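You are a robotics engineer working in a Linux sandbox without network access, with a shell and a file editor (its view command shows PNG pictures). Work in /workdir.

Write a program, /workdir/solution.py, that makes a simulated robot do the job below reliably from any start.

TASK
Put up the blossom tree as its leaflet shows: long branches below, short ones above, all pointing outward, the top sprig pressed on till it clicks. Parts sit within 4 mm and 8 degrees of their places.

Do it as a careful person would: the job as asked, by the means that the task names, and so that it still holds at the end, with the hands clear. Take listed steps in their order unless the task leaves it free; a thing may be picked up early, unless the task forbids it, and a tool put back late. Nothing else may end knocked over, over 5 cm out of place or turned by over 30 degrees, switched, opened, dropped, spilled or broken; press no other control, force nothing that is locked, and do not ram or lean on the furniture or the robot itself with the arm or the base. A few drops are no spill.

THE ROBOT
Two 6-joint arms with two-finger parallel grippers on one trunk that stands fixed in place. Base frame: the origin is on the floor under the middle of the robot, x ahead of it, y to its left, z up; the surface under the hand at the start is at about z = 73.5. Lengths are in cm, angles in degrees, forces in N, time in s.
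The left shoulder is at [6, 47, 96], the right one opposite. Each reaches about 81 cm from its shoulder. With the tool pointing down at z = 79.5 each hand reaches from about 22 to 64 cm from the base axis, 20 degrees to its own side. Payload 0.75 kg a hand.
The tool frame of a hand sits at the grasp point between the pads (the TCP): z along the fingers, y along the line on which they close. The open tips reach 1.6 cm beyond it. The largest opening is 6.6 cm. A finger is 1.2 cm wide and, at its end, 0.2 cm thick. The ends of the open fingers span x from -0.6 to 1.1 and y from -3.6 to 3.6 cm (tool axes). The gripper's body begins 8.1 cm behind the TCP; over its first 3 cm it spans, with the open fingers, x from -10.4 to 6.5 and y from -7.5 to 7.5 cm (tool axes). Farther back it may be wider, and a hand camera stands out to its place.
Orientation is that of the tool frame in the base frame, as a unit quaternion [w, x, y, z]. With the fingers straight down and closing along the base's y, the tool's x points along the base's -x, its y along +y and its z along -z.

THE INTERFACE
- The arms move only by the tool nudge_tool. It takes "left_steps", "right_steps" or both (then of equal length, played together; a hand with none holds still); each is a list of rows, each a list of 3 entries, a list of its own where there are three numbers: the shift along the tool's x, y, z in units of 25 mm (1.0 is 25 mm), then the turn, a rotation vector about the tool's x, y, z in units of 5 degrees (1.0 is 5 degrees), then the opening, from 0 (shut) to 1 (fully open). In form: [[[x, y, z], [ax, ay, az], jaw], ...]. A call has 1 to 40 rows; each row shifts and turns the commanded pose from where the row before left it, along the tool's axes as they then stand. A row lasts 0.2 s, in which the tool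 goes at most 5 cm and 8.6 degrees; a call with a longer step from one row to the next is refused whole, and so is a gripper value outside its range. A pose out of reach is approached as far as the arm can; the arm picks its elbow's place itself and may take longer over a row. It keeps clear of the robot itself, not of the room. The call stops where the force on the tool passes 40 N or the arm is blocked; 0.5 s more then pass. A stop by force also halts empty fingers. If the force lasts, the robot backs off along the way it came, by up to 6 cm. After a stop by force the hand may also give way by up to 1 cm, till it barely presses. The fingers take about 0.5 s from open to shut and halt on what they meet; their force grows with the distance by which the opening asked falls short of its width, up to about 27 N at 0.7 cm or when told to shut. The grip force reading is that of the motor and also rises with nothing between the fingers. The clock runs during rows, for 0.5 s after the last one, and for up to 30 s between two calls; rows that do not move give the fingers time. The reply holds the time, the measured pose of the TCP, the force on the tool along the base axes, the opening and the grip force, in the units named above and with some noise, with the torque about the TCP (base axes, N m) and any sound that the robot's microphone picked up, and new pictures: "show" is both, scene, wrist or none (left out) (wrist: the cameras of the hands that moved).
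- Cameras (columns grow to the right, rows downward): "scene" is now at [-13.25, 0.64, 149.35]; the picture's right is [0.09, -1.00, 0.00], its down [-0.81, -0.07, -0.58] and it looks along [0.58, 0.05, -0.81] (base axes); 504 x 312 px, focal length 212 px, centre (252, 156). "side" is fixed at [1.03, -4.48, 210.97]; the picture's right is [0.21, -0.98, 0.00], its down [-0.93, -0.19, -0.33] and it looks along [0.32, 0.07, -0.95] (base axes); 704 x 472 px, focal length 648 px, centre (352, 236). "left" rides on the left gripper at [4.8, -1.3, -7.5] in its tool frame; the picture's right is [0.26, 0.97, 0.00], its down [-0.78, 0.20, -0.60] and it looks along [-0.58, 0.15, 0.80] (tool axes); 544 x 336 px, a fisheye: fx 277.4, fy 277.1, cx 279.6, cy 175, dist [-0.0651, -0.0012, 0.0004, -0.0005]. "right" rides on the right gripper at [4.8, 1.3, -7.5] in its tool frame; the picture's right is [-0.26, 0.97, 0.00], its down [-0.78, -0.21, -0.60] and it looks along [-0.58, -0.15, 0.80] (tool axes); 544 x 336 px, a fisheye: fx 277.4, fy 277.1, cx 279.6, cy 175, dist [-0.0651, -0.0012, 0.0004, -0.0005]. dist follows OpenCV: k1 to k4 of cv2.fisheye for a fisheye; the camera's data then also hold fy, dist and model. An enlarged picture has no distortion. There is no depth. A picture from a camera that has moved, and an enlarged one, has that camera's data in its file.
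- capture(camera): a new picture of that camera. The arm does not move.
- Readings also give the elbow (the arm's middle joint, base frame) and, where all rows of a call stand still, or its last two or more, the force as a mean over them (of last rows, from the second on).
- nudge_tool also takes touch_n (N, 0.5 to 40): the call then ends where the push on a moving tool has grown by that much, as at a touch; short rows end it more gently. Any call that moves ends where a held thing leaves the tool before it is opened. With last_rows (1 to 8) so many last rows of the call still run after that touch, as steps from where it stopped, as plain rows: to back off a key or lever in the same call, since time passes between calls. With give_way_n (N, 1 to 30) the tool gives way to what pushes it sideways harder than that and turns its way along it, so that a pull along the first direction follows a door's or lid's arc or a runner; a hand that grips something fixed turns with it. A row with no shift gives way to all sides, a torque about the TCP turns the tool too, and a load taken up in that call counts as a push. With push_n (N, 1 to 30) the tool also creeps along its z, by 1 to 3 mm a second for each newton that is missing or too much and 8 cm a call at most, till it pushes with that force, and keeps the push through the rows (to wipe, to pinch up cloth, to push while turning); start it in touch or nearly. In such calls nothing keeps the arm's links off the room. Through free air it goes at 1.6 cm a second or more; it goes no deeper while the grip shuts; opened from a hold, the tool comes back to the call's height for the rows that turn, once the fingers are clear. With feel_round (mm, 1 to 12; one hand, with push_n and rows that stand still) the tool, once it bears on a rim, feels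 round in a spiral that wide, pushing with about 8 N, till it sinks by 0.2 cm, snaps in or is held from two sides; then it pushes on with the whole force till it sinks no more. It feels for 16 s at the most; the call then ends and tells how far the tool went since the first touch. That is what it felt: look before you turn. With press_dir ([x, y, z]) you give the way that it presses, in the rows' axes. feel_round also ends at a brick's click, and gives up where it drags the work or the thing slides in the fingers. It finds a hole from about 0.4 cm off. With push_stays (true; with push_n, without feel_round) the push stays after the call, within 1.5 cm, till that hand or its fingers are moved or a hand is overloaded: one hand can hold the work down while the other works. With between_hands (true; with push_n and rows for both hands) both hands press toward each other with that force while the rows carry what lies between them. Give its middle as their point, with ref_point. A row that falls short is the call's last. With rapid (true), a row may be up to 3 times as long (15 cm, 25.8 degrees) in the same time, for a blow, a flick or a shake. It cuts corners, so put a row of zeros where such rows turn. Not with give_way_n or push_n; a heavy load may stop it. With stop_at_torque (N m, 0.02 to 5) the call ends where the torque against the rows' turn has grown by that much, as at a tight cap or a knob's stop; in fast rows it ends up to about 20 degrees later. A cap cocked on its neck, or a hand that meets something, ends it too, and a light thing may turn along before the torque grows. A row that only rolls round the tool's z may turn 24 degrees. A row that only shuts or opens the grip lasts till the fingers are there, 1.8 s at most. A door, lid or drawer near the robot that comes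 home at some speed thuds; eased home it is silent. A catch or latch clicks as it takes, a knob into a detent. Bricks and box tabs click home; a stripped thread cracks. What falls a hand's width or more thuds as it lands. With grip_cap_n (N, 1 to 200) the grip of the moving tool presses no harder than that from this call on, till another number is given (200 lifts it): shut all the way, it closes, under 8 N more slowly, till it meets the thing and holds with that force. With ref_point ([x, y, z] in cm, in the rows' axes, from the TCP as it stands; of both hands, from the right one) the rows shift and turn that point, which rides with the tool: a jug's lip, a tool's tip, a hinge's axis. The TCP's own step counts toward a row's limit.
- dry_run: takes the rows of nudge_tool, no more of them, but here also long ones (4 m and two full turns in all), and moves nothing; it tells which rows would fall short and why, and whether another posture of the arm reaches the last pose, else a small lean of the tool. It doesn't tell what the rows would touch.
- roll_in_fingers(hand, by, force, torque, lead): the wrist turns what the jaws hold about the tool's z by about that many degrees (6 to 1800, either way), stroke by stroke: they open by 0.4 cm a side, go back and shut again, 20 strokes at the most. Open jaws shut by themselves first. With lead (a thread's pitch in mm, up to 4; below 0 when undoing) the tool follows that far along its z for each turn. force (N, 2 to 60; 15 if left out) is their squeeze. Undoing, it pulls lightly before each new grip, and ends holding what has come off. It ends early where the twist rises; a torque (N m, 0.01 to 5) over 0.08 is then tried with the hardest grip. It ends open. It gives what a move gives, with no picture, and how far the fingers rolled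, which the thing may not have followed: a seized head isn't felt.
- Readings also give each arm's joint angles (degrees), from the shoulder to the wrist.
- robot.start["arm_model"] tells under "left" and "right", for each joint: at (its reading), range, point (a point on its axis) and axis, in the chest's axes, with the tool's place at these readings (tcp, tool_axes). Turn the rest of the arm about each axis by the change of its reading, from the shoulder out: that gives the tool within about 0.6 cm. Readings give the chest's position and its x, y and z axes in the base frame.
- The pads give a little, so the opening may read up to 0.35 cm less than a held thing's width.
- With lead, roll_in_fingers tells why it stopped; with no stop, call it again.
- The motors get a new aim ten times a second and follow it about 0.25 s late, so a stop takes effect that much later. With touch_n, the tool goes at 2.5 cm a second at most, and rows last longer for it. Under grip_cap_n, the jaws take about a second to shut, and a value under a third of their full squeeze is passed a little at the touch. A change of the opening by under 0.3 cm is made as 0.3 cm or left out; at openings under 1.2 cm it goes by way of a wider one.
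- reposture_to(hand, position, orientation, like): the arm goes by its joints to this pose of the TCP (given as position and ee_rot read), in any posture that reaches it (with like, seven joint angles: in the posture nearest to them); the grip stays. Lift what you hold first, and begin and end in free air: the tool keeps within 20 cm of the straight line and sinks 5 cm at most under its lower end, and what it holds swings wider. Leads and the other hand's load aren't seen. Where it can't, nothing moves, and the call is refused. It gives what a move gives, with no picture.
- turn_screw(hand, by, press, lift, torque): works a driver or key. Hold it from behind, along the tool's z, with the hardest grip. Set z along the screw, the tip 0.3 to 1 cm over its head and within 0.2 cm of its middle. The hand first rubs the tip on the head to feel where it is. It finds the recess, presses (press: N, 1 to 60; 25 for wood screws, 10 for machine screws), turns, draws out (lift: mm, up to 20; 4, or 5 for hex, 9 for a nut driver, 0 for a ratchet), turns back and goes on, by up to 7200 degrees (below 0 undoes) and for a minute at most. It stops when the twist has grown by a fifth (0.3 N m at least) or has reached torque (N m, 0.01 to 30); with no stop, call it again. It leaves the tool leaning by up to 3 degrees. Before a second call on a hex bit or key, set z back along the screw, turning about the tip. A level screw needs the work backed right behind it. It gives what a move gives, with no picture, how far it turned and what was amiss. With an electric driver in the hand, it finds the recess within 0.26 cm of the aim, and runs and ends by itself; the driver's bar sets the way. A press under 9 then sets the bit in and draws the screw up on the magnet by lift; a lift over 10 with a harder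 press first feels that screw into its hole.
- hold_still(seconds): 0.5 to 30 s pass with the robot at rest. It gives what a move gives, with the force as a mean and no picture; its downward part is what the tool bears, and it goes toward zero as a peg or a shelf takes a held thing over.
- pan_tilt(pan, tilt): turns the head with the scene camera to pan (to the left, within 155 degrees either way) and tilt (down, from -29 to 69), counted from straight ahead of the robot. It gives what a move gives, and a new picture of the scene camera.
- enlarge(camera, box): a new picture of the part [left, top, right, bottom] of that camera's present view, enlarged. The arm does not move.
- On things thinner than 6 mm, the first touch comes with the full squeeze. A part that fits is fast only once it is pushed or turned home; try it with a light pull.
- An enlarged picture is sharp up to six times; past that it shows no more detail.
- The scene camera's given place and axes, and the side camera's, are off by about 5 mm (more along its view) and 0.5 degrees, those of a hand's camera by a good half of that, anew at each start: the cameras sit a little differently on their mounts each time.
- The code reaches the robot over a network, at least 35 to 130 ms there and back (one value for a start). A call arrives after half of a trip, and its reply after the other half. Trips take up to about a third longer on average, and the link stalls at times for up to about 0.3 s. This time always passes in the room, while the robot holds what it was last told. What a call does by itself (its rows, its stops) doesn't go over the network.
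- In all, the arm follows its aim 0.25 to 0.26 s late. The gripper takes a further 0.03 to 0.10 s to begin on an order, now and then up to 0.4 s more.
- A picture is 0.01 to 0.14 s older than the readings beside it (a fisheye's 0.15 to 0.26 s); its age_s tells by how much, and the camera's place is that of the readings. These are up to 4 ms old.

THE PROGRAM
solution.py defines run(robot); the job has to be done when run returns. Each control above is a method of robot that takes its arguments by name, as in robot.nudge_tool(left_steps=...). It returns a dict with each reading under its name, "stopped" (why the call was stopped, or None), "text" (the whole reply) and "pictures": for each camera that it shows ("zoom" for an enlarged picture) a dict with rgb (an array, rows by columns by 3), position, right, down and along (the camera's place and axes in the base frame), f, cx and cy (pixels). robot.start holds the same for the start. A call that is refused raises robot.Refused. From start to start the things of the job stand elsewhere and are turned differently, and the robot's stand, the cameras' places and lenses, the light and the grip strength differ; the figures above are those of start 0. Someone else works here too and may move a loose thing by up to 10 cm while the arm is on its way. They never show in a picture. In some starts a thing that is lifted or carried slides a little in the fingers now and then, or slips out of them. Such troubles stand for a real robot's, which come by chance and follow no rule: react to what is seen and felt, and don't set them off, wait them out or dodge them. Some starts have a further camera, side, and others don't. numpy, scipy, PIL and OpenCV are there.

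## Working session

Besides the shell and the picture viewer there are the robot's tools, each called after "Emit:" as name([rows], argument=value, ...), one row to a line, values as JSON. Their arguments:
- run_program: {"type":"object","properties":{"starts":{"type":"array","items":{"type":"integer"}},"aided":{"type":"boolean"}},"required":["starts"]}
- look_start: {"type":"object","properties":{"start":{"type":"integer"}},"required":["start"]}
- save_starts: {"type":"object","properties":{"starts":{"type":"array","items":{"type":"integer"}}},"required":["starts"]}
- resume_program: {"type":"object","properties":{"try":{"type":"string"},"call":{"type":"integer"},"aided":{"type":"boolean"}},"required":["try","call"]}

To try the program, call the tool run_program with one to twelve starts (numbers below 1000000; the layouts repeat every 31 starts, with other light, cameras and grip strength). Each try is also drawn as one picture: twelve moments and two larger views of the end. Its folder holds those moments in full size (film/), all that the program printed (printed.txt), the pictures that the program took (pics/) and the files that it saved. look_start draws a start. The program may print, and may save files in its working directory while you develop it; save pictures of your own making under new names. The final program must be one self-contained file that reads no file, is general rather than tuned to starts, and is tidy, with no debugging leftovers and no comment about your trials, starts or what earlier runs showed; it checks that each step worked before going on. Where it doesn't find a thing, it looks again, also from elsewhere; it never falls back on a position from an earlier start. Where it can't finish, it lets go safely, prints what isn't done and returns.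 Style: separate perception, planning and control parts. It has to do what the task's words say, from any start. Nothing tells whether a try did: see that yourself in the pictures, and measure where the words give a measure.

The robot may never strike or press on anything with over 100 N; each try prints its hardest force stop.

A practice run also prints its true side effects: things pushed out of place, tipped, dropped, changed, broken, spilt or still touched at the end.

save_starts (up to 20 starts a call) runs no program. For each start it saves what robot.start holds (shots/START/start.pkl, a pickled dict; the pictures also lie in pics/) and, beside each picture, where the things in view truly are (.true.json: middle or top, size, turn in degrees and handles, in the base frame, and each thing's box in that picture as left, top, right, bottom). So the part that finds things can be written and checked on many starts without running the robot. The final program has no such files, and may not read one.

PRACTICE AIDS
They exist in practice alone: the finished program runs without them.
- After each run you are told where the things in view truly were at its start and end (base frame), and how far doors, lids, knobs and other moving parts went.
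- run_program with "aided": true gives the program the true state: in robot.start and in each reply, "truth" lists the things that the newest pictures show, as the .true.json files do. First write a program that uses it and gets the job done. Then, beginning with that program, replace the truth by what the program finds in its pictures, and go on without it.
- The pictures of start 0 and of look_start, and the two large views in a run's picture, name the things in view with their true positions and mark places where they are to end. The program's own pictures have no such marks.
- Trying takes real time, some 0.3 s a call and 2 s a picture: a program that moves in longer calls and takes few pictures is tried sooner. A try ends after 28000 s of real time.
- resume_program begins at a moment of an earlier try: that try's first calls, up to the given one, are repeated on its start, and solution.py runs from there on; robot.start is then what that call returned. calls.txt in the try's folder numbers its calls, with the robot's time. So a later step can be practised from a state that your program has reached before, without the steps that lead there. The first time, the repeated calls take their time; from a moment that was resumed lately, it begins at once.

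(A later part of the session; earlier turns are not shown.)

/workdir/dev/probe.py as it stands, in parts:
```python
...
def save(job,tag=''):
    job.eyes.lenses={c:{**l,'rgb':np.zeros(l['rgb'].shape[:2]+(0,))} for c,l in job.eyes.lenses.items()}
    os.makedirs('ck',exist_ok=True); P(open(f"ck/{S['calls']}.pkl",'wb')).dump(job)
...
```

```bash
cd /workdir && cat dev/mont.py | head -30; dev/py - <<'E'
from PIL import Image
import glob
fs=['533_zoom','553_zoom','554_zoom','555_zoom','557_zoom','558_zoom']
import os
ims=[Image.open(f'runs/034_start106/pics/{f}.png').convert('RGB') for f in fs]
W=sum(400 for i in ims[:3]);
M=Image.new('RGB',(1500,1000))
for k,i in enumerate(ims):
    i.thumbnail((500,500)); M.paste(i,((k%3)*500,(k//3)*500))
M.save('/tmp/m.png')
E
grep -n "^5[3-5][0-9]" runs/034_start106/calls.txt | cut -c1-120 | head -30
```

```text
import sys, cv2, numpy as np
def mont(files,out,cols=2,h=None):
    ims=[cv2.imread(f) if isinstance(f,str) else f for f in files]
    if h: ims=[cv2.resize(i,(int(i.shape[1]*h/i.shape[0]),h),interpolation=cv2.INTER_AREA if h<i.shape[0] else cv2.INTER_CUBIC) for i in ims]
    H=max(i.shape[0] for i in ims); W=max(i.shape[1] for i in ims)
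    rows=(len(ims)+cols-1)//cols
    M=np.zeros((rows*H,cols*W,3),np.uint8)
    for k,i in enumerate(ims):
        r,c=divmod(k,cols); M[r*H:r*H+i.shape[0],c*W:c*W+i.shape[1]]=i
    cv2.imwrite(out,M)
if __name__=='__main__':
    mont(sys.argv[4:],sys.argv[1],int(sys.argv[2]),int(sys.argv[3]) or None)
530:530 917.2 s nudge_tool
531:531 926.2 s nudge_tool
532:532 931.8 s nudge_tool
533:533 931.9 s enlarge
534:534 933.5 s nudge_tool
535:535 935.3 s nudge_tool
536:536 937.7 s nudge_tool
537:537 939.5 s nudge_tool
538:538 941.3 s nudge_tool
539:539 950.9 s nudge_tool
540:540 951.7 s nudge_tool
541:541 952.8 s pan_tilt
542:542 952.9 s enlarge
543:543 952.9 s enlarge
544:544 953.0 s enlarge
545:545 953.1 s enlarge
546:546 953.2 s enlarge
547:547 953.2 s enlarge
548:548 958.0 s nudge_tool
549:549 958.1 s enlarge
550:550 962.1 s nudge_tool
551:551 962.2 s enlarge
552:552 976.6 s nudge_tool
553:553 978.8 s nudge_tool
554:554 978.9 s enlarge
555:555 980.5 s nudge_tool
556:556 982.3 s nudge_tool
557:557 984.9 s nudge_tool
558:558 986.7 s nudge_tool
559:559 988.5 s nudge_tool
```

View /tmp/m.png

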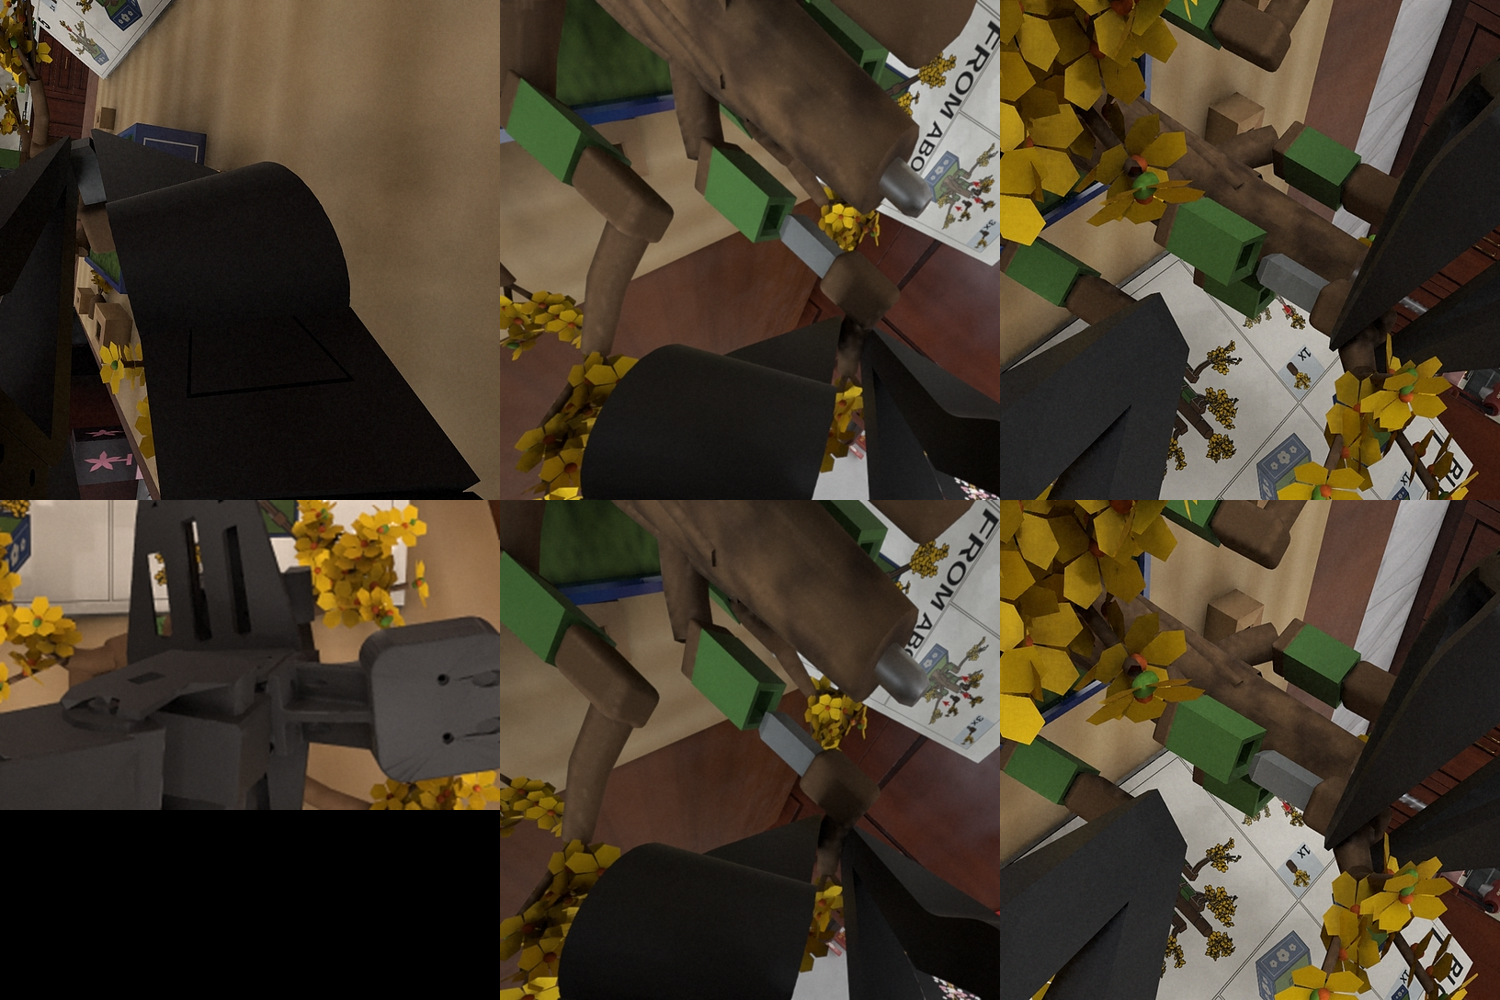

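```bash
cd /workdir && ls runs/034_start106/ov | awk -F_ '$1>=529 && $1<=745' | tr '\n' ' '; dev/py dev/mont.py /tmp/m.png 3 450 runs/034_start106/ov/0533* runs/034_start106/ov/0551* runs/034_start106/ov/0554* runs/034_start106/ov/0575* runs/034_start106/ov/0658* runs/034_start106/ov/074[0-3]* 2>&1 | tail -2
```

```text
0529_short.jpg 0529_trunk.jpg 0533_short.jpg 0547_parts.jpg 0547_pot.jpg 0547_trunk.jpg 0551_parts.jpg 0554_short.jpg 0568_parts.jpg 0568_pot.jpg 0568_trunk.jpg 0572_parts.jpg 0574_short.jpg 0589_parts.jpg 0589_pot.jpg 0589_trunk.jpg 0593_parts.jpg 0595_short.jpg 0609_parts.jpg 0609_pot.jpg 0609_trunk.jpg 0613_parts.jpg 0616_short.jpg 0629_parts.jpg 0629_pot.jpg 0629_trunk.jpg 0633_parts.jpg 0636_short.jpg 0650_parts.jpg 0650_pot.jpg 0650_trunk.jpg 0654_parts.jpg 0657_short.jpg 0672_parts.jpg 0672_pot.jpg 0672_trunk.jpg 0676_parts.jpg 0679_short.jpg 0693_parts.jpg 0693_pot.jpg 0693_trunk.jpg 0697_parts.jpg 0700_short.jpg 0715_parts.jpg 0715_pot.jpg 0715_trunk.jpg 0719_parts.jpg 0721_short.jpg 0729_parts.jpg 0729_pot.jpg 0729_trunk.jpg 0733_parts.jpg 0737_parts.jpg 0740_short.jpg                                  ^^^^^^^
AttributeError: 'NoneType' object has no attribute 'shape'
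```

View /tmp/m.png

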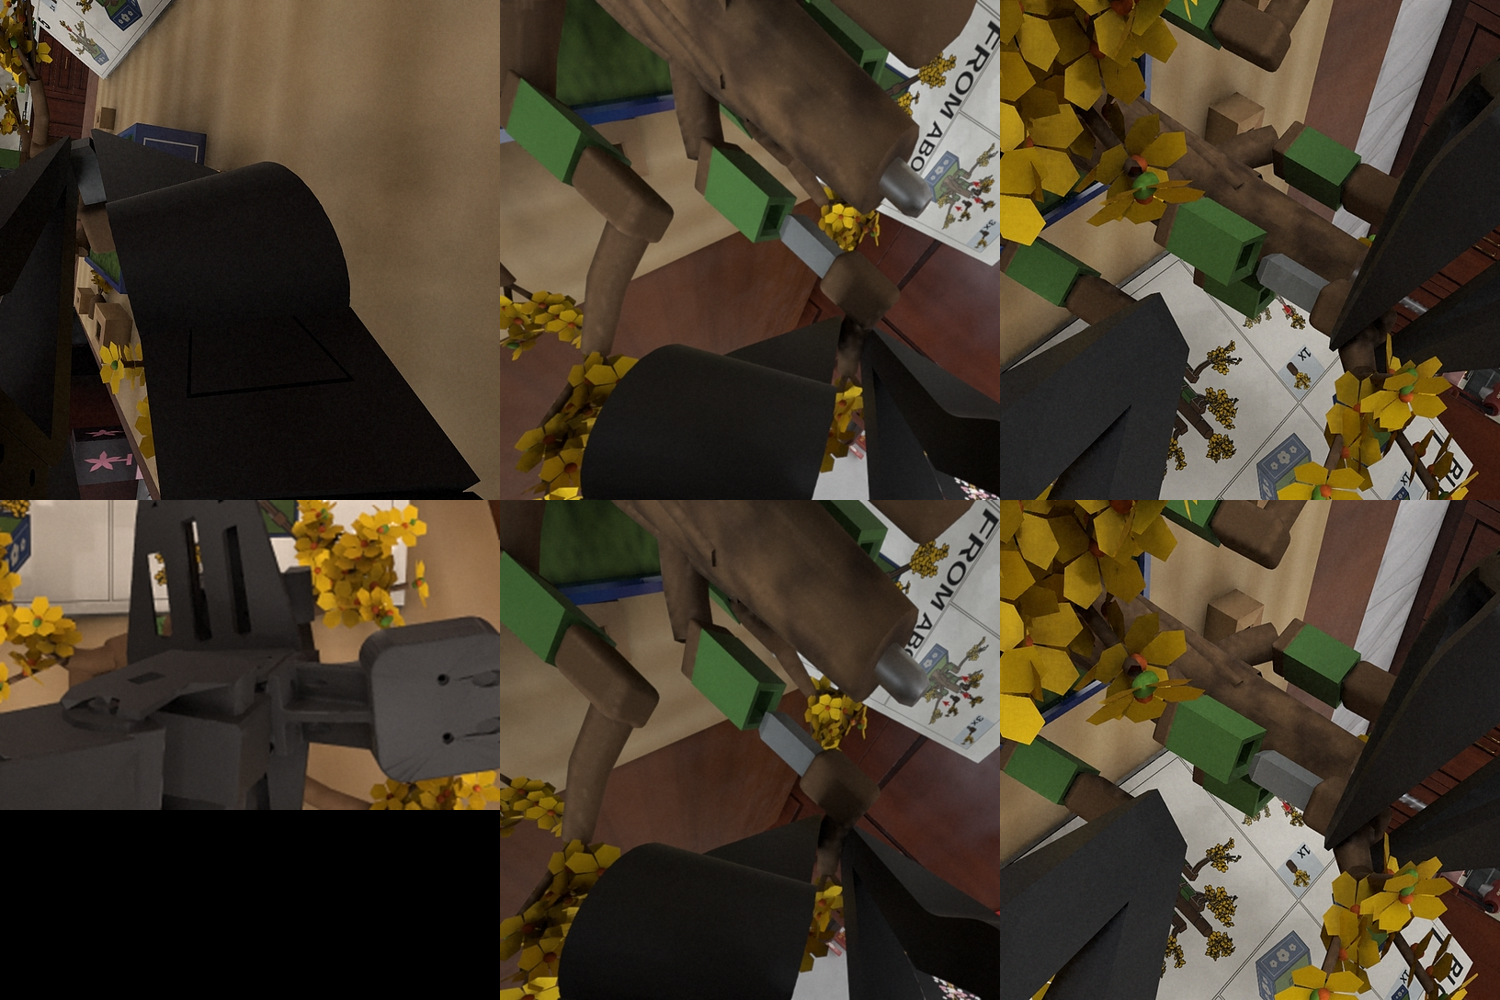

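```bash
cd /workdir && o=runs/034_start106/ov; dev/py dev/mont.py /tmp/m2.png 3 450 $o/0533_short.jpg $o/0554_short.jpg $o/0574_short.jpg $o/0657_short.jpg $o/0700_short.jpg $o/0740_short.jpg; dev/py dev/mont.py /tmp/m3.png 1 450 $o/0551_parts.jpg $o/0547_parts.jpg
```

```text
(no output)
```

View /tmp/m2.png

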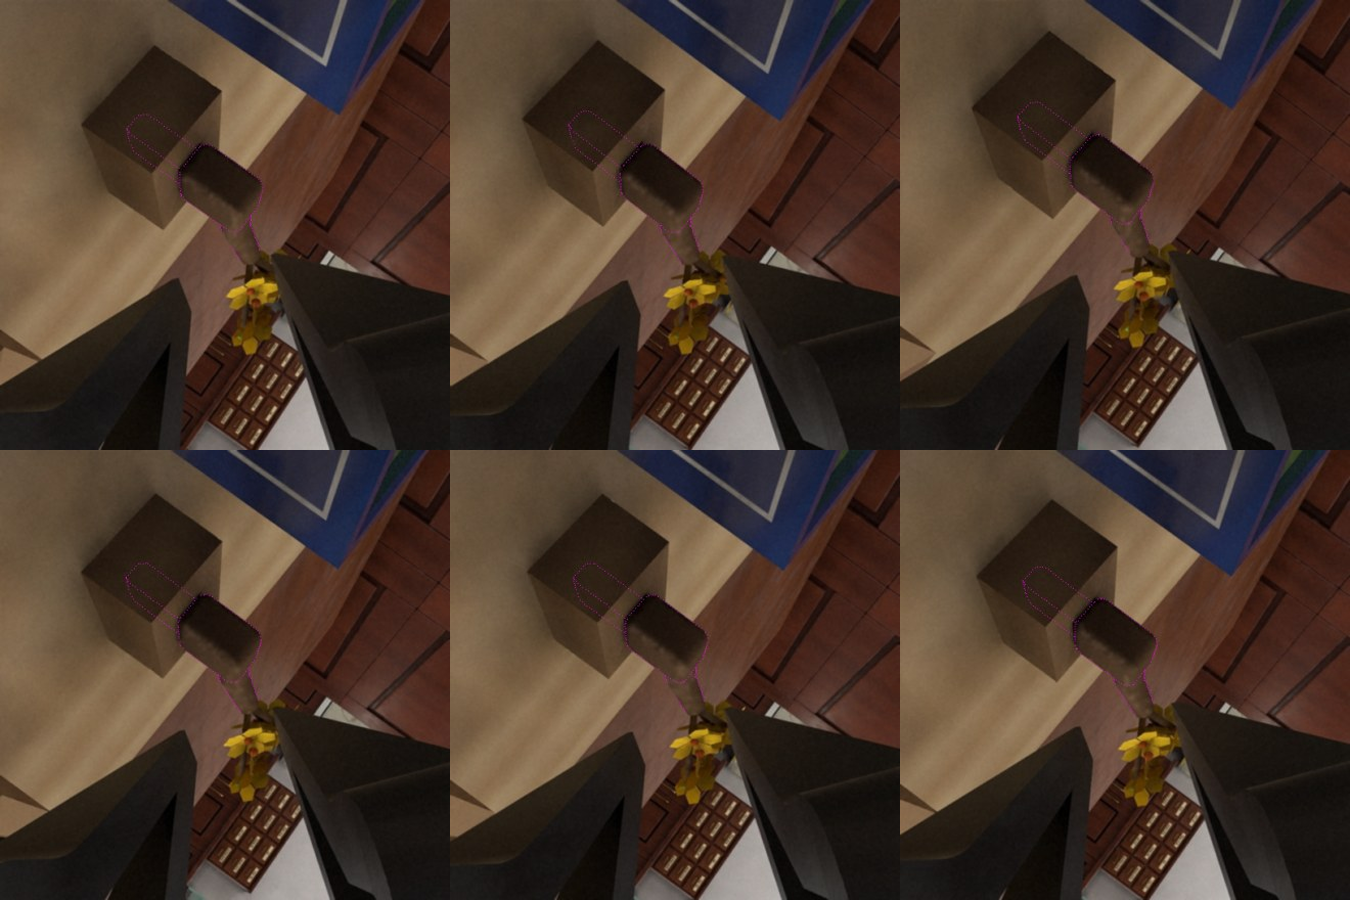

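View /tmp/m3.png

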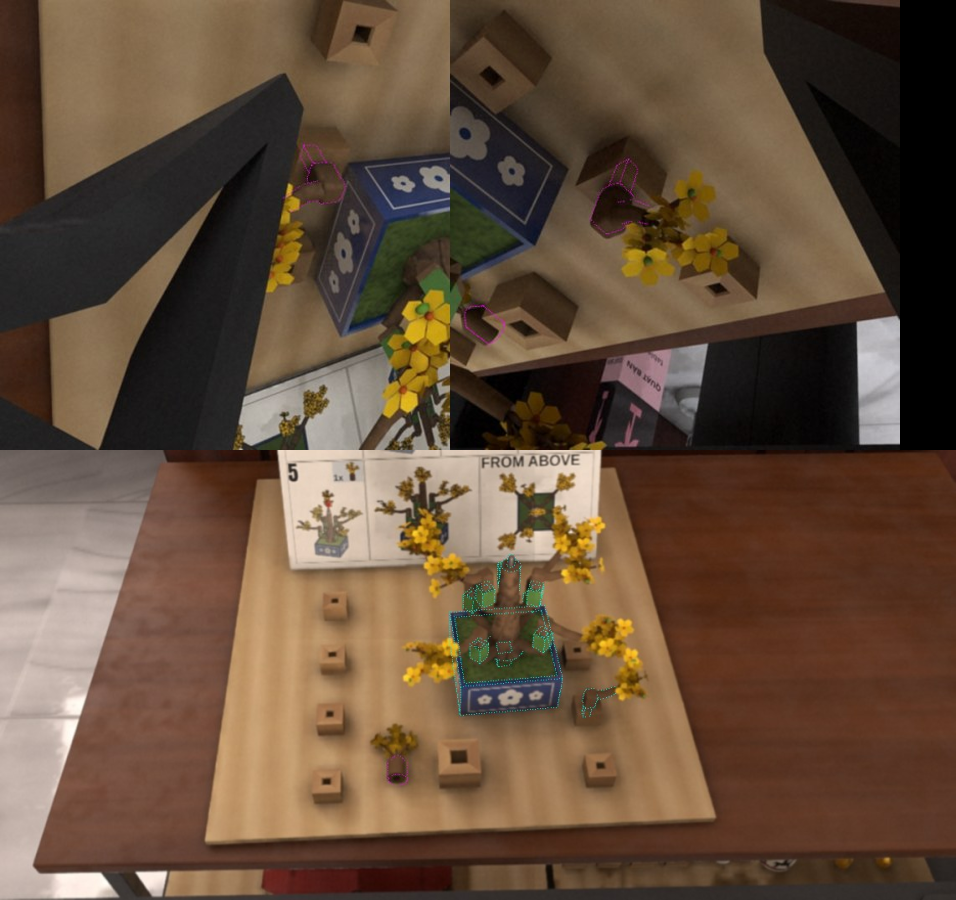

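```bash
cd /workdir && grep -B3 -h "fingers missed" runs/029_*/log.txt runs/034_*/log.txt | grep -E "shut|missed" | paste - - | cut -c1-140; echo; for s in 136 138; do echo == $s; grep -E "SETBACK|pick_up|draw_out|hand_over|insert|lay_down|slide_tree|poke |push_in|revisit|search|heard" runs/034_start$s/log.txt | cut -c1-160; done
```

```text
[156 318s]  shut left 1.66 10.2	[158 321s]  SETBACK the fingers missed the long
[708 1506s]  shut right 0.0 26.7	[710 1509s]  SETBACK the fingers missed the short
[728 1545s]  shut right 0.0 25.4	[730 1548s]  SETBACK the fingers missed the short
[536 938s]  shut right 1.65 11.1	[538 941s]  SETBACK the fingers missed the short
[557 985s]  shut right 1.71 11.1	[559 988s]  SETBACK the fingers missed the short
[578 1030s]  shut right 1.65 11.1	[580 1034s]  SETBACK the fingers missed the short
[598 1074s]  shut right 1.57 11.0	[600 1078s]  SETBACK the fingers missed the short
[619 1125s]  shut right 1.54 10.9	[621 1128s]  SETBACK the fingers missed the short
[639 1170s]  shut right 1.6 11.0	[641 1174s]  SETBACK the fingers missed the short
[661 1224s]  shut right 1.82 10.7	[663 1227s]  SETBACK the fingers missed the short
[682 1274s]  shut right 1.62 11.1	[684 1277s]  SETBACK the fingers missed the short
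[704 1326s]  shut right 1.62 10.1	[706 1330s]  SETBACK the fingers missed the short
[224 406s]  shut left 1.78 9.8	[226 409s]  SETBACK the fingers missed the long

== 136
[72 175s] pick_up trunk left site0 cost 0.3
[79 201s]  slide pick_up [ 0.39 -0.12  0.3 ] 0.2d F [1.2, -0.5, -5.3]
[81 201s] insert trunk  [ 35  46  50  44  69 -79]
[102 224s] pick_up long left site0 cost 27.2
[108 241s]  draw_out long
[116 248s] lay_down long
[127 278s] pick_up long left site0 cost 24.4
[132 297s]  draw_out long
[140 304s] lay_down long
[151 331s] pick_up long left site2 cost 2.7
[156 350s]  draw_out long
[164 379s] insert long  [  36   46   51   17   63 -107]
[187 407s] pick_up long left site2 cost 1.2
[195 424s] hand_over long site1 [ 26  29 107  65  67 137] [69 39 71 -9 37 26]
[208 450s] insert long  [ 43  40  98  -6 -31   5]
[255 496s]  SETBACK the long does not go in
[275 520s] insert long  [ 43  39  98  -5 -32   4]
[330 582s]  SETBACK the long does not go in
[346 598s] insert long  [ 43  41  99  -1 -40   2]
[407 668s]  SETBACK the long does not go in
[424 690s] hand_over long site3 [ 68  43  80   3  21 -23] [ 28  14 138 104  47 103]
[438 720s] insert long  [ 52  48  44 -12  92   2]
[461 754s] pick_up long left site2 cost 1.3
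[470 773s] insert long  [ 58  49  47 -17  65 -69]
[495 808s] pick_up long right site2 cost 1.7
[504 828s] insert long  [  37   40   67   25   41 -119]
[528 861s] pick_up short right site2 cost 3.0
[536 878s] insert short  [ 34  38  86 -65 -40 129]
[561 914s] pick_up short right site1 cost 4.9
[569 928s] hand_over short site2 [ 45  20 120 -15 -54  88] [  42   19  111  122   44 -133]
[582 950s] insert short  [39 34 73 52 52 44]
[619 991s] pick_up short right site1 cost 11.3
[625 1003s]  SETBACK the right arm stopped: stopped in row 6 (right hand): the held thing left the tool; the commanded pose is now the measured one
[648 1034s] pick_up short right site-1R cost 29.7
[656 1049s] hand_over short site0 [54 35 69 29 37 56] [ 20  11 104  63  74 154]
[668 1069s] hand_over short site1 [  15   32  112   79   90 -115] [ 55  37  71  57  34 -38]
[681 1095s] hand_over short site2 [ 63  41  84   4 -37  14] [   9   30  127  105   94 -141]
[696 1124s] insert short  [ 53  44  47 -27  78 -46]
[720 1161s] pick_up sprig right site0 cost 24.9
[729 1180s] lay_down sprig
[741 1212s] pick_up sprig right site0 cost 1.8
[749 1227s] insert sprig  [34 42 61 60 59 93]
[767 1252s]   !! nudge_tool None heard: snap
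== 138
[72 154s] pick_up trunk left site0 cost 0.7
[81 176s] insert trunk  [42 31 71  2 49 -4]
[104 204s] pick_up long left site0 cost 0.8
[109 221s]  draw_out long
[117 228s] insert long  [ 38  33  73   6  59 -23]
[140 250s] pick_up long left site2 cost 1.4
[148 265s] insert long  [ 51  34  73  -9  50 -90]
[172 299s] pick_up long left site2 cost 4.0
[178 316s]  draw_out long
[178 316s]   SETBACK the left arm can't reach that far
[196 347s] pick_up long left site2 cost 5.2
[201 363s]  draw_out long
[201 363s]   SETBACK the left arm can't reach that far
[219 387s] pick_up long left site2 cost 6.6
[226 409s]  SETBACK the fingers missed the long
[242 428s] pick_up long left site0 cost 8.5
[251 452s] hand_over long site3 [61 23 92  6 34 25] [  37   26   91   50   65 -119]
[265 478s] insert long  [ 46  52  41 -10  58 -81]
[289 507s] pick_up long left site2 cost 8.7
[295 525s]  draw_out long
[295 525s]   SETBACK the left arm can't reach that far
[311 549s] pick_up long left site2 cost 10.6
[316 565s]  draw_out long
[316 565s]   SETBACK the left arm can't reach that far
[334 588s] pick_up long left site2 cost 9.9
[340 609s]  draw_out long
[340 609s]   SETBACK the left arm can't reach that far
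[355 630s] pick_up long left site2 cost 13.7
[360 644s]  draw_out long
[368 672s] insert long  [23 42 74 63 48  4]
[389 699s] pick_up short right site1 cost 3.8
[397 712s] hand_over short site0 [  21   36   80   56   96 -120] [  52   37   61   42   46 -116]
[410 732s] insert short  [43 37 60 -5 53 12]
[434 759s] pick_up short right site2 cost 3.8
[442 771s] insert short  [ 37  49  63 -93 -59  -3]
[467 806s] pick_up short right site1 cost 6.7
[475 820s] hand_over short site2 [ 38  34 105 -68 -75 -45] [ 39  14 129 125  53  31]
[487 840s] insert short  [ 42  47  38 -13  88 115]
[513 873s] pick_up sprig right site0 cost 1.8
[523 893s] insert sprig  [ 38  54  41  55  56 107]
[545 927s]   !! nudge_tool None heard: snap
```

```bash
cd /workdir && cat src/k_control.py; sed -n 1,60p runs/034_start105/log.txt | cut -c1-170
```

```text
import re
from j_eyes import *
from i_grasps import *

# A joint rests off its command by a sag, and by a friction band against its last move; both grow with its load.
SAG, SAG_SLOPE = np.radians([0, -0.12, 0, 0, 0, 0]), np.radians([0, -0.85, -0.95, -5.8, -3.5, 0])
BAND, BAND_SLOPE = np.radians([0.23, 0.18, 0.2, 0.09, 0.07, 0.15]), np.radians([0, 0.37, 0.35, 0.8, 0.7, 0])
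CARRIED = np.array([[1.2, 1, 1], [1.2, 1, 1], [0, 1, 1], [0, 0, 1], [0, 0, 1], [0, 0, 1]])
STICK = np.radians([0.1, 0.25, 0.3, 0.45, 0.45, 0.3])
STIFFNESS = np.array([60.0, 250.0, 200.0, 25.0, 40.0, 12.0]) * 100
MOST_EXTRA, OVERTRAVEL = np.radians(1.2), np.radians([2, 2, 5, 2, 2, 2])
FULL_GRIP, LIGHT_GRIP = 200, 12


class Link:
    """The robot's controls; it listens for the sprig's catch, and turns a refusal into a setback."""

    def __init__(self, robot, room):
        self.robot, self.room, self.start = robot, room, robot.start

    def __getattr__(self, control):
        def call(**arguments):
            try:
                reply = getattr(self.robot, control)(**arguments)
            except self.robot.Refused as refusal:
                raise Setback(f"{control} was refused: {refusal}") from None
            for sound in re.findall(r"snap|pop", " ".join(re.findall(r"^heard.*", reply["text"], re.MULTILINE))):
                self.room.clicked = sound == "snap"
            return reply
        return call


def lag(hand, q):
    """The sag and the friction band of each joint."""
    T, axes, points = chain(hand, q)
    masses = np.stack([points[2], points[3], apply(T, [-1, 0, -12])])
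    load = -(np.cross(axes[:, None], masses - points[:, None])[..., 2] * CARRIED).sum(1) / 100
    return SAG + SAG_SLOPE * load, BAND + BAND_SLOPE * np.abs(load)


class Arm:
    """Drives one arm in joint space, allowing for the sag and friction of its soft joints."""

    def __init__(self, robot, room, hand):
        self.robot, self.room, self.hand = robot, room, hand
        self.take(robot.start)
        self.asked, self.extra, self.aim, self.adrift = FULL_OPENING, np.zeros(6), self.read, True

    def take(self, reply):
        """Keep a reply's readings; the joint readings are refined by the finer reading of the position."""
        for hand in HANDS:
            q = np.radians(np.delete(reply[hand + "_joint angles"], 2))
            tcp = forward(hand, q)[:3, 3]
            J = jacobian(hand, q, tcp)[:3]
            self.room.joints[hand] = q + J.T @ np.linalg.solve(J @ J.T + 400 * np.eye(3), reply[hand + "_position"] - tcp)
            self.room.openings[hand] = reply[hand + "_grip_width"]

    @property
    def read(self):
        return self.room.joints[self.hand]

    @property
    def q(self):
        return self.room.posture(self.hand)

    @property
    def tool(self):
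        return self.room.tool(self.hand)

    def rows(self, aims, pace):
        """Rows of the robot's steps that lead the command through these joint angles."""
        rows, last = [], self.aim
        for aim in aims:
            count = 1 + int(np.abs(aim - last).max() / np.radians(11 * pace))
            while True:
                T = forward(self.hand, np.linspace(last, aim, count + 1))
                step = inv(T[:-1]) @ T[1:]
                turns = np.degrees(rotvec(step[:, :3, :3]))
                excess = max(np.linalg.norm(step[:, :3, 3], axis=1).max() / 4.0, np.linalg.norm(turns, axis=1).max() / 8.4) / pace
                if excess <= 1:
                    break
                count = max(count + 1, int(count * excess))
            rows += [[(s[:3, 3] / 2.5).tolist(), (w / 5).tolist(), self.asked / FULL_OPENING] for s, w in zip(step, turns)]
            last = aim
        return rows

    def command(self, aims, pace=1.0, rest=0, **options):
        rows = self.rows(list(aims) + [aims[-1]] * rest, pace)
        for first in range(0, len(rows), 40):
            self.adrift, adrift = True, self.adrift
            reply = self.robot.nudge_tool(**{self.hand + "_steps": rows[first:first + 40]}, **options)
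            self.take(reply)
            if reply["stopped"]:
                self.aim, self.extra = self.read + lag(self.hand, self.read)[0], np.zeros(6)
                raise Setback(f"the {self.hand} arm stopped: {reply['stopped']}")
            self.adrift = adrift
        self.aim = np.array(aims[-1])

    def learn(self, extra, gain):
        """Correct the model of the joints' lag; too large a correction means that the command has drifted."""
        self.extra = np.clip(self.extra + gain * np.clip(extra - self.extra, -MOST_EXTRA, MOST_EXTRA), -MOST_EXTRA, MOST_EXTRA)
        self.adrift = self.adrift or np.abs(extra).max() > 1.5 * MOST_EXTRA

    def follow(self, path, pace=1.0, rest=1, corners=False, free=True, force=None):
        """Go through joint waypoints, the first being where the arm is; a force (point, vector) is led in on the way."""
        path, before = np.array(path) - self.room.belief.value["joints", self.hand], self.read
        count, self.extra = len(path) - 1, self.extra * (not corners)
        ahead = path[np.minimum(np.arange(count) + (1 if corners else 3), count)] - path[:-1]
        ahead[-1] = path[-1] - path[max(count - (1 if corners else 3), 0)]
        sense = np.clip(ahead / np.radians(0.06), -1, 1)
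        sag, band = np.swapaxes([lag(self.hand, q) for q in path[1:]], 0, 1)
        aims = path[1:] + sag + sense * band + self.extra
        if force is not None:
            aims += np.linspace(0, 1, count + 1)[1:, None] * (force[1] @ jacobian(self.hand, self.q, force[0])[:3]) / STIFFNESS
        self.command(np.repeat(aims, 2, 0)[:-1] if corners else aims, pace, rest)
        if free:
            sag, band = lag(self.hand, self.read)
            sliding = (self.read - before) * np.trunc(sense[-1]) > np.radians(0.08)
            self.learn(np.where(sliding, self.aim - self.read - sag - sense[-1] * band, self.extra), 0.4 if corners else 0.7)

    def glide(self, path, goal, slack, **options):
        """Go through close joint waypoints that lead to a goal; the tool has to end within `slack` of it."""
        path = np.clip(path, np.minimum(JOINT_LOW - OVERTRAVEL, self.q), np.maximum(JOINT_HIGH + OVERTRAVEL, self.q))
        if apart(forward(self.hand, path[-1]), goal)[0] > 0.3 * slack or np.abs(np.diff(path, axis=0)).max() > 0.3:
            raise Setback(f"the {self.hand} arm can't reach that far")
        self.follow(path, **options)
        if apart(self.tool, goal)[0] > slack:
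            raise Setback(f"the {self.hand} hand was held up on its way")

    def slide(self, goal, step=0.6, slack=1.0, **options):
        """Move the tool in a straight line."""
        self.glide(line(self.hand, self.q, goal, step), goal, slack, **options)

    def relax(self, force=None):
        """Stop pressing or pulling on what the hand holds, but for this force."""
        self.follow([self.q, self.q], rest=2, free=False, force=force)

    def settle(self, goal, away, point, tolerance):
        """Bring a point of the tool to where the goal has it: come up anew from the side `away`, allowing for the last miss."""
        target = nearest_posture(self.hand, goal, self.q)
        back = nearest_posture(self.hand, pose(p=0.3 * away) @ goal, target) - target
        target = target - self.room.belief.value["joints", self.hand]
        sense, (sag, band) = np.where(back < 0, 1, -1), lag(self.hand, target)
        wind = back - 2.2 * sense * (band + STICK)
        for _ in range(4):
            far, angle = apart(self.tool, goal, point)
            if far < tolerance and angle < 10 * tolerance:
                break
            self.command(target + sag + sense * band + self.extra + np.outer([1, 1, 0.64, 0.32, 0], wind), rest=1)
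            self.learn(self.extra + target - self.read, 0.7)

    def grip(self, opening, force=FULL_GRIP, rest=2):
        self.asked = min(opening, FULL_OPENING)
        self.command([self.aim], rest=rest + 5 * (force < FULL_GRIP), grip_cap_n=force)
        return self.room.openings[self.hand]

    def anchor(self):
        """Make the robot's command agree with ours again, where the arm is; only in free air."""
        self.aim, self.extra = self.read + lag(self.hand, self.read)[0], np.zeros(6)
        T, angles = forward(self.hand, self.aim), np.degrees(self.aim).tolist()
        quaternion = np.roll(Rotation.from_matrix(T[:3, :3]).as_quat(), 1)
        self.adrift = False
        with suppress(Setback):
            self.take(self.robot.reposture_to(hand=self.hand, position=T[:3, 3].tolist(), orientation=quaternion.tolist(),
                                              like=angles[:2] + [0.0] + angles[2:]))
[0 0s] anchor left [0. 0. 0. 0. 0. 0.]
[2 4s] anchor right [0. 0. 0. 0. 0. 0.]
[4 8s] survey
[11 10s]  obs s:po 100/115 -> pot 0.11cm 0.1d 
[11 10s]  obs s:tr 120/137 -> trunk 0.01cm 0.0d 
[11 10s]  parts lo[33 33]/53? sh[ 44 -13]/127? sh[ 51 -39]/88? lo[58 15]/2? lo[40 14]/4? lo[49 14]/4? sh[ 50 -19]/83? sp[ 62 -17]/94? sure 0 of 8
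[11 10s] ---- step trunk cpu 9
[13 24s] obs l:tr 143/155 -> trunk 0.16cm 0.1d 
[15 27s] obs l:tr 2/132 -> trunk LOST
[15 27s] obs l:tr 3/132 -> trunk LOST
[17 32s] obs l:tr 3/85 -> trunk LOST
[17 32s] obs l:tr 8/127 -> trunk LOST
[17 32s] SETBACK the trunk is not where it was
[17 32s] stand_clear
[17 32s]  retreat left
[17 32s]  retreat right
[17 32s]  park right
[17 32s]  park left
[18 38s] survey
[25 39s]  obs s:po 106/112 -> pot 0.13cm 0.2d 
[25 39s]  obs s:tr 2/134 -> trunk LOST
[25 39s]  obs s:tr 6/138 -> trunk LOST
[25 39s]  parts lo[33 33]/53? sh[ 51 -39]/90? sh[ 44 -13]/127? sh[ 50 -19]/85? lo[58 14]/2? lo[40 14]/4? lo[49 14]/6? sp[ 62 -17]/93? sure 0 of 8
[25 39s] ---- step trunk cpu 18
[27 50s] obs l:po 80/106 -> pot 0.07cm 0.1d 
[29 54s] obs l:po 81/111 -> pot 0.08cm 0.1d 
[29 54s] park left
[32 62s] obs r:po 73/118 -> pot 0.10cm 0.2d 
[34 65s] obs r:po 55/96 -> pot 0.84cm 1.0d 
[34 65s] SETBACK the right hand's camera has seen too little
[34 65s] stand_clear
[34 65s]  retreat left
[34 65s]  retreat right
[34 65s]  park right
[35 70s]  park left
[35 70s] survey
[42 71s]  obs s:po 106/116 -> pot 0.12cm 0.8d 
[42 71s]  parts lo[33 33]/53? sh[ 52 -39]/88? sh[ 44 -12]/127? sh[ 51 -18]/86? lo[40 15]/7? lo[50 15]/20? lo[58 15]/2? sp[ 62 -16]/94? sure 0 of 8
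[42 71s] ---- step trunk cpu 27
[44 82s] obs r:po 103/134 -> pot 0.28cm 0.4d 
[46 88s] obs r:po 44/75 -> pot 0.47cm 0.9d 
[46 88s] park right
[47 94s] inspect short
[51 100s]  parts sh[ 52 -40]/92 sure 1 of 8
[51 100s] inspect short
[55 108s]  parts sh[ 44 -12]/127? sh[ 51 -18]/86? sure 1 of 8
[55 108s] inspect short
[59 118s]  parts sh[ 44 -12]/127? sh[ 51 -18]/86? sure 0 of 8
[59 118s] inspect short
[63 127s]  parts sh[ 53 -40]/88 sure 1 of 8
[63 127s] inspect short
[67 135s]  parts sh[ 44 -12]/127? sh[ 51 -19]/82 sure 2 of 8
[67 135s] inspect sprig
[71 146s]  parts sp[ 63 -17]/87 sure 3 of 8
[71 146s] inspect short
[75 157s]  parts sh[ 45 -13]/126 sure 4 of 8
[75 157s] inspect long
[79 167s]  parts lo[40 15]/2 sure 5 of 8
[79 167s] inspect long
[83 178s]  parts lo[58 15]/2? lo[50 15]/8 sure 6 of 8
```

```bash
cd /workdir && o=runs/034_start105/ov; ls $o | head -12; dev/py dev/mont.py /tmp/m2.png 2 480 $o/0011_trunk.jpg $o/0013_trunk.jpg $o/0015_trunk.jpg $o/0025_trunk.jpg; grep -E "search|trunk" runs/034_start105/log.txt | awk -F'[][ ]' '$2>=111 && $2<=440' | cut -c1-150 | head -70
```

```text
0011_parts.jpg
0011_pot.jpg
0011_trunk.jpg
0013_trunk.jpg
0015_trunk.jpg
0017_trunk.jpg
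0025_parts.jpg
0025_pot.jpg
0025_trunk.jpg
0027_pot.jpg
0029_pot.jpg
0032_pot.jpg
[111 252s] search ['trunk']
[211 463s] ---- step trunk cpu 187
[263 596s] search ['trunk']
[324 723s]  obs s:tr 101/121 -> trunk 0.09cm 0.0d 
[324 723s] ---- step trunk cpu 291
[352 798s] inspect trunk
[356 812s]  obs l:tr 95/120 l:tr 39/120 -> trunk 0.14cm 0.5d 
[372 856s] pick_up trunk right site0 cost 0.3
[374 868s]  obs r:tr 108/128 -> trunk 0.31cm 2.2d 
[378 875s]  measure trunk
[380 875s]   obs r:tr 99/111 s:tr 62/94 -> trunk 0.31cm 0.8d 
[380 875s] ---- step trunk cpu 343
[380 875s] insert trunk  [ 38  45  51  41  61 -67]
[385 888s]  obs l:tr 15/62 r:tr 45/106 s:tr 30/100 l:po 53/110 r:po 14/35 s:po 73/101 -> trunk LOST pot 0.15cm 0.5d 
[385 888s]  obs l:tr 12/59 r:tr 44/108 s:tr 36/101 l:po 71/105 r:po 12/36 s:po 90/106 -> trunk LOST pot 0.09cm 0.2d 
[389 896s]  obs l:tr 10/66 r:tr 44/112 s:tr 37/77 l:po 46/58 r:po 11/37 s:po 24/38 -> trunk LOST pot 0.17cm 0.7d 
[389 896s]  obs l:tr 39/62 r:tr 32/104 s:tr 59/75 l:po 47/59 r:po 13/37 s:po 25/36 -> trunk LOST pot 0.17cm 0.7d 
[394 908s]  obs l:tr 61/71 r:tr 33/103 s:tr 57/100 l:po 31/81 r:po 8/37 s:po 94/106 -> trunk LOST pot 0.28cm 0.6d 
[394 908s]  obs l:tr 63/74 r:tr 42/103 s:tr 30/102 l:po 29/80 r:po 9/36 s:po 54/97 -> trunk LOST pot LOST
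[394 908s]  SETBACK the trunk and its seat can't be made out together
[406 931s] ---- step trunk cpu 356
[406 931s] measure trunk
[408 931s]  obs r:tr 50/112 s:tr 67/96 -> trunk 0.82cm 8.6d 
[408 931s] insert trunk  [ 40  50  38  30  71 -57]
[413 951s]  obs l:tr 16/77 r:tr 94/101 s:tr 15/101 l:po 43/96 r:po 9/39 s:po 94/108 -> trunk LOST pot 0.38cm 0.2d 
[413 951s]  obs l:tr 23/77 r:tr 45/104 s:tr 19/100 l:po 51/102 r:po 7/38 s:po 94/108 -> trunk LOST pot 0.34cm 0.2d 
[417 959s]  obs l:tr 40/54 r:tr 31/96 s:tr 63/83 l:po 45/66 r:po 16/40 s:po 11/42 -> trunk 0.86cm 1.4d  pot LOST
[417 959s]  obs l:tr 26/64 r:tr 31/97 s:tr 52/85 l:po 47/65 r:po 18/39 s:po 13/42 -> trunk LOST pot LOST
[421 970s]  obs l:tr 25/81 r:tr 48/101 s:tr 18/103 l:po 55/59 r:po 6/37 s:po 88/108 -> trunk LOST pot 0.25cm 0.1d 
[421 970s]  obs l:tr 24/80 r:tr 38/98 s:tr 20/102 l:po 55/59 r:po 7/37 s:po 87/108 -> trunk LOST pot 0.25cm 0.1d 
[421 970s]  SETBACK the trunk and its seat can't be made out together
[432 990s] ---- step trunk cpu 369
[432 990s] measure trunk
[434 990s]  obs r:tr 38/112 s:tr 91/120 -> trunk 0.55cm 1.6d 
[434 990s] insert trunk  [ 40  49  39  28  71 -56]
[440 1010s]  obs l:tr 38/55 r:tr 31/100 s:tr 77/100 l:po 57/110 r:po 10/41 s:po 97/110 -> trunk 0.76cm 0.9d  pot 0.26cm 0.2d 
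[440 1010s]  enter trunk 
```

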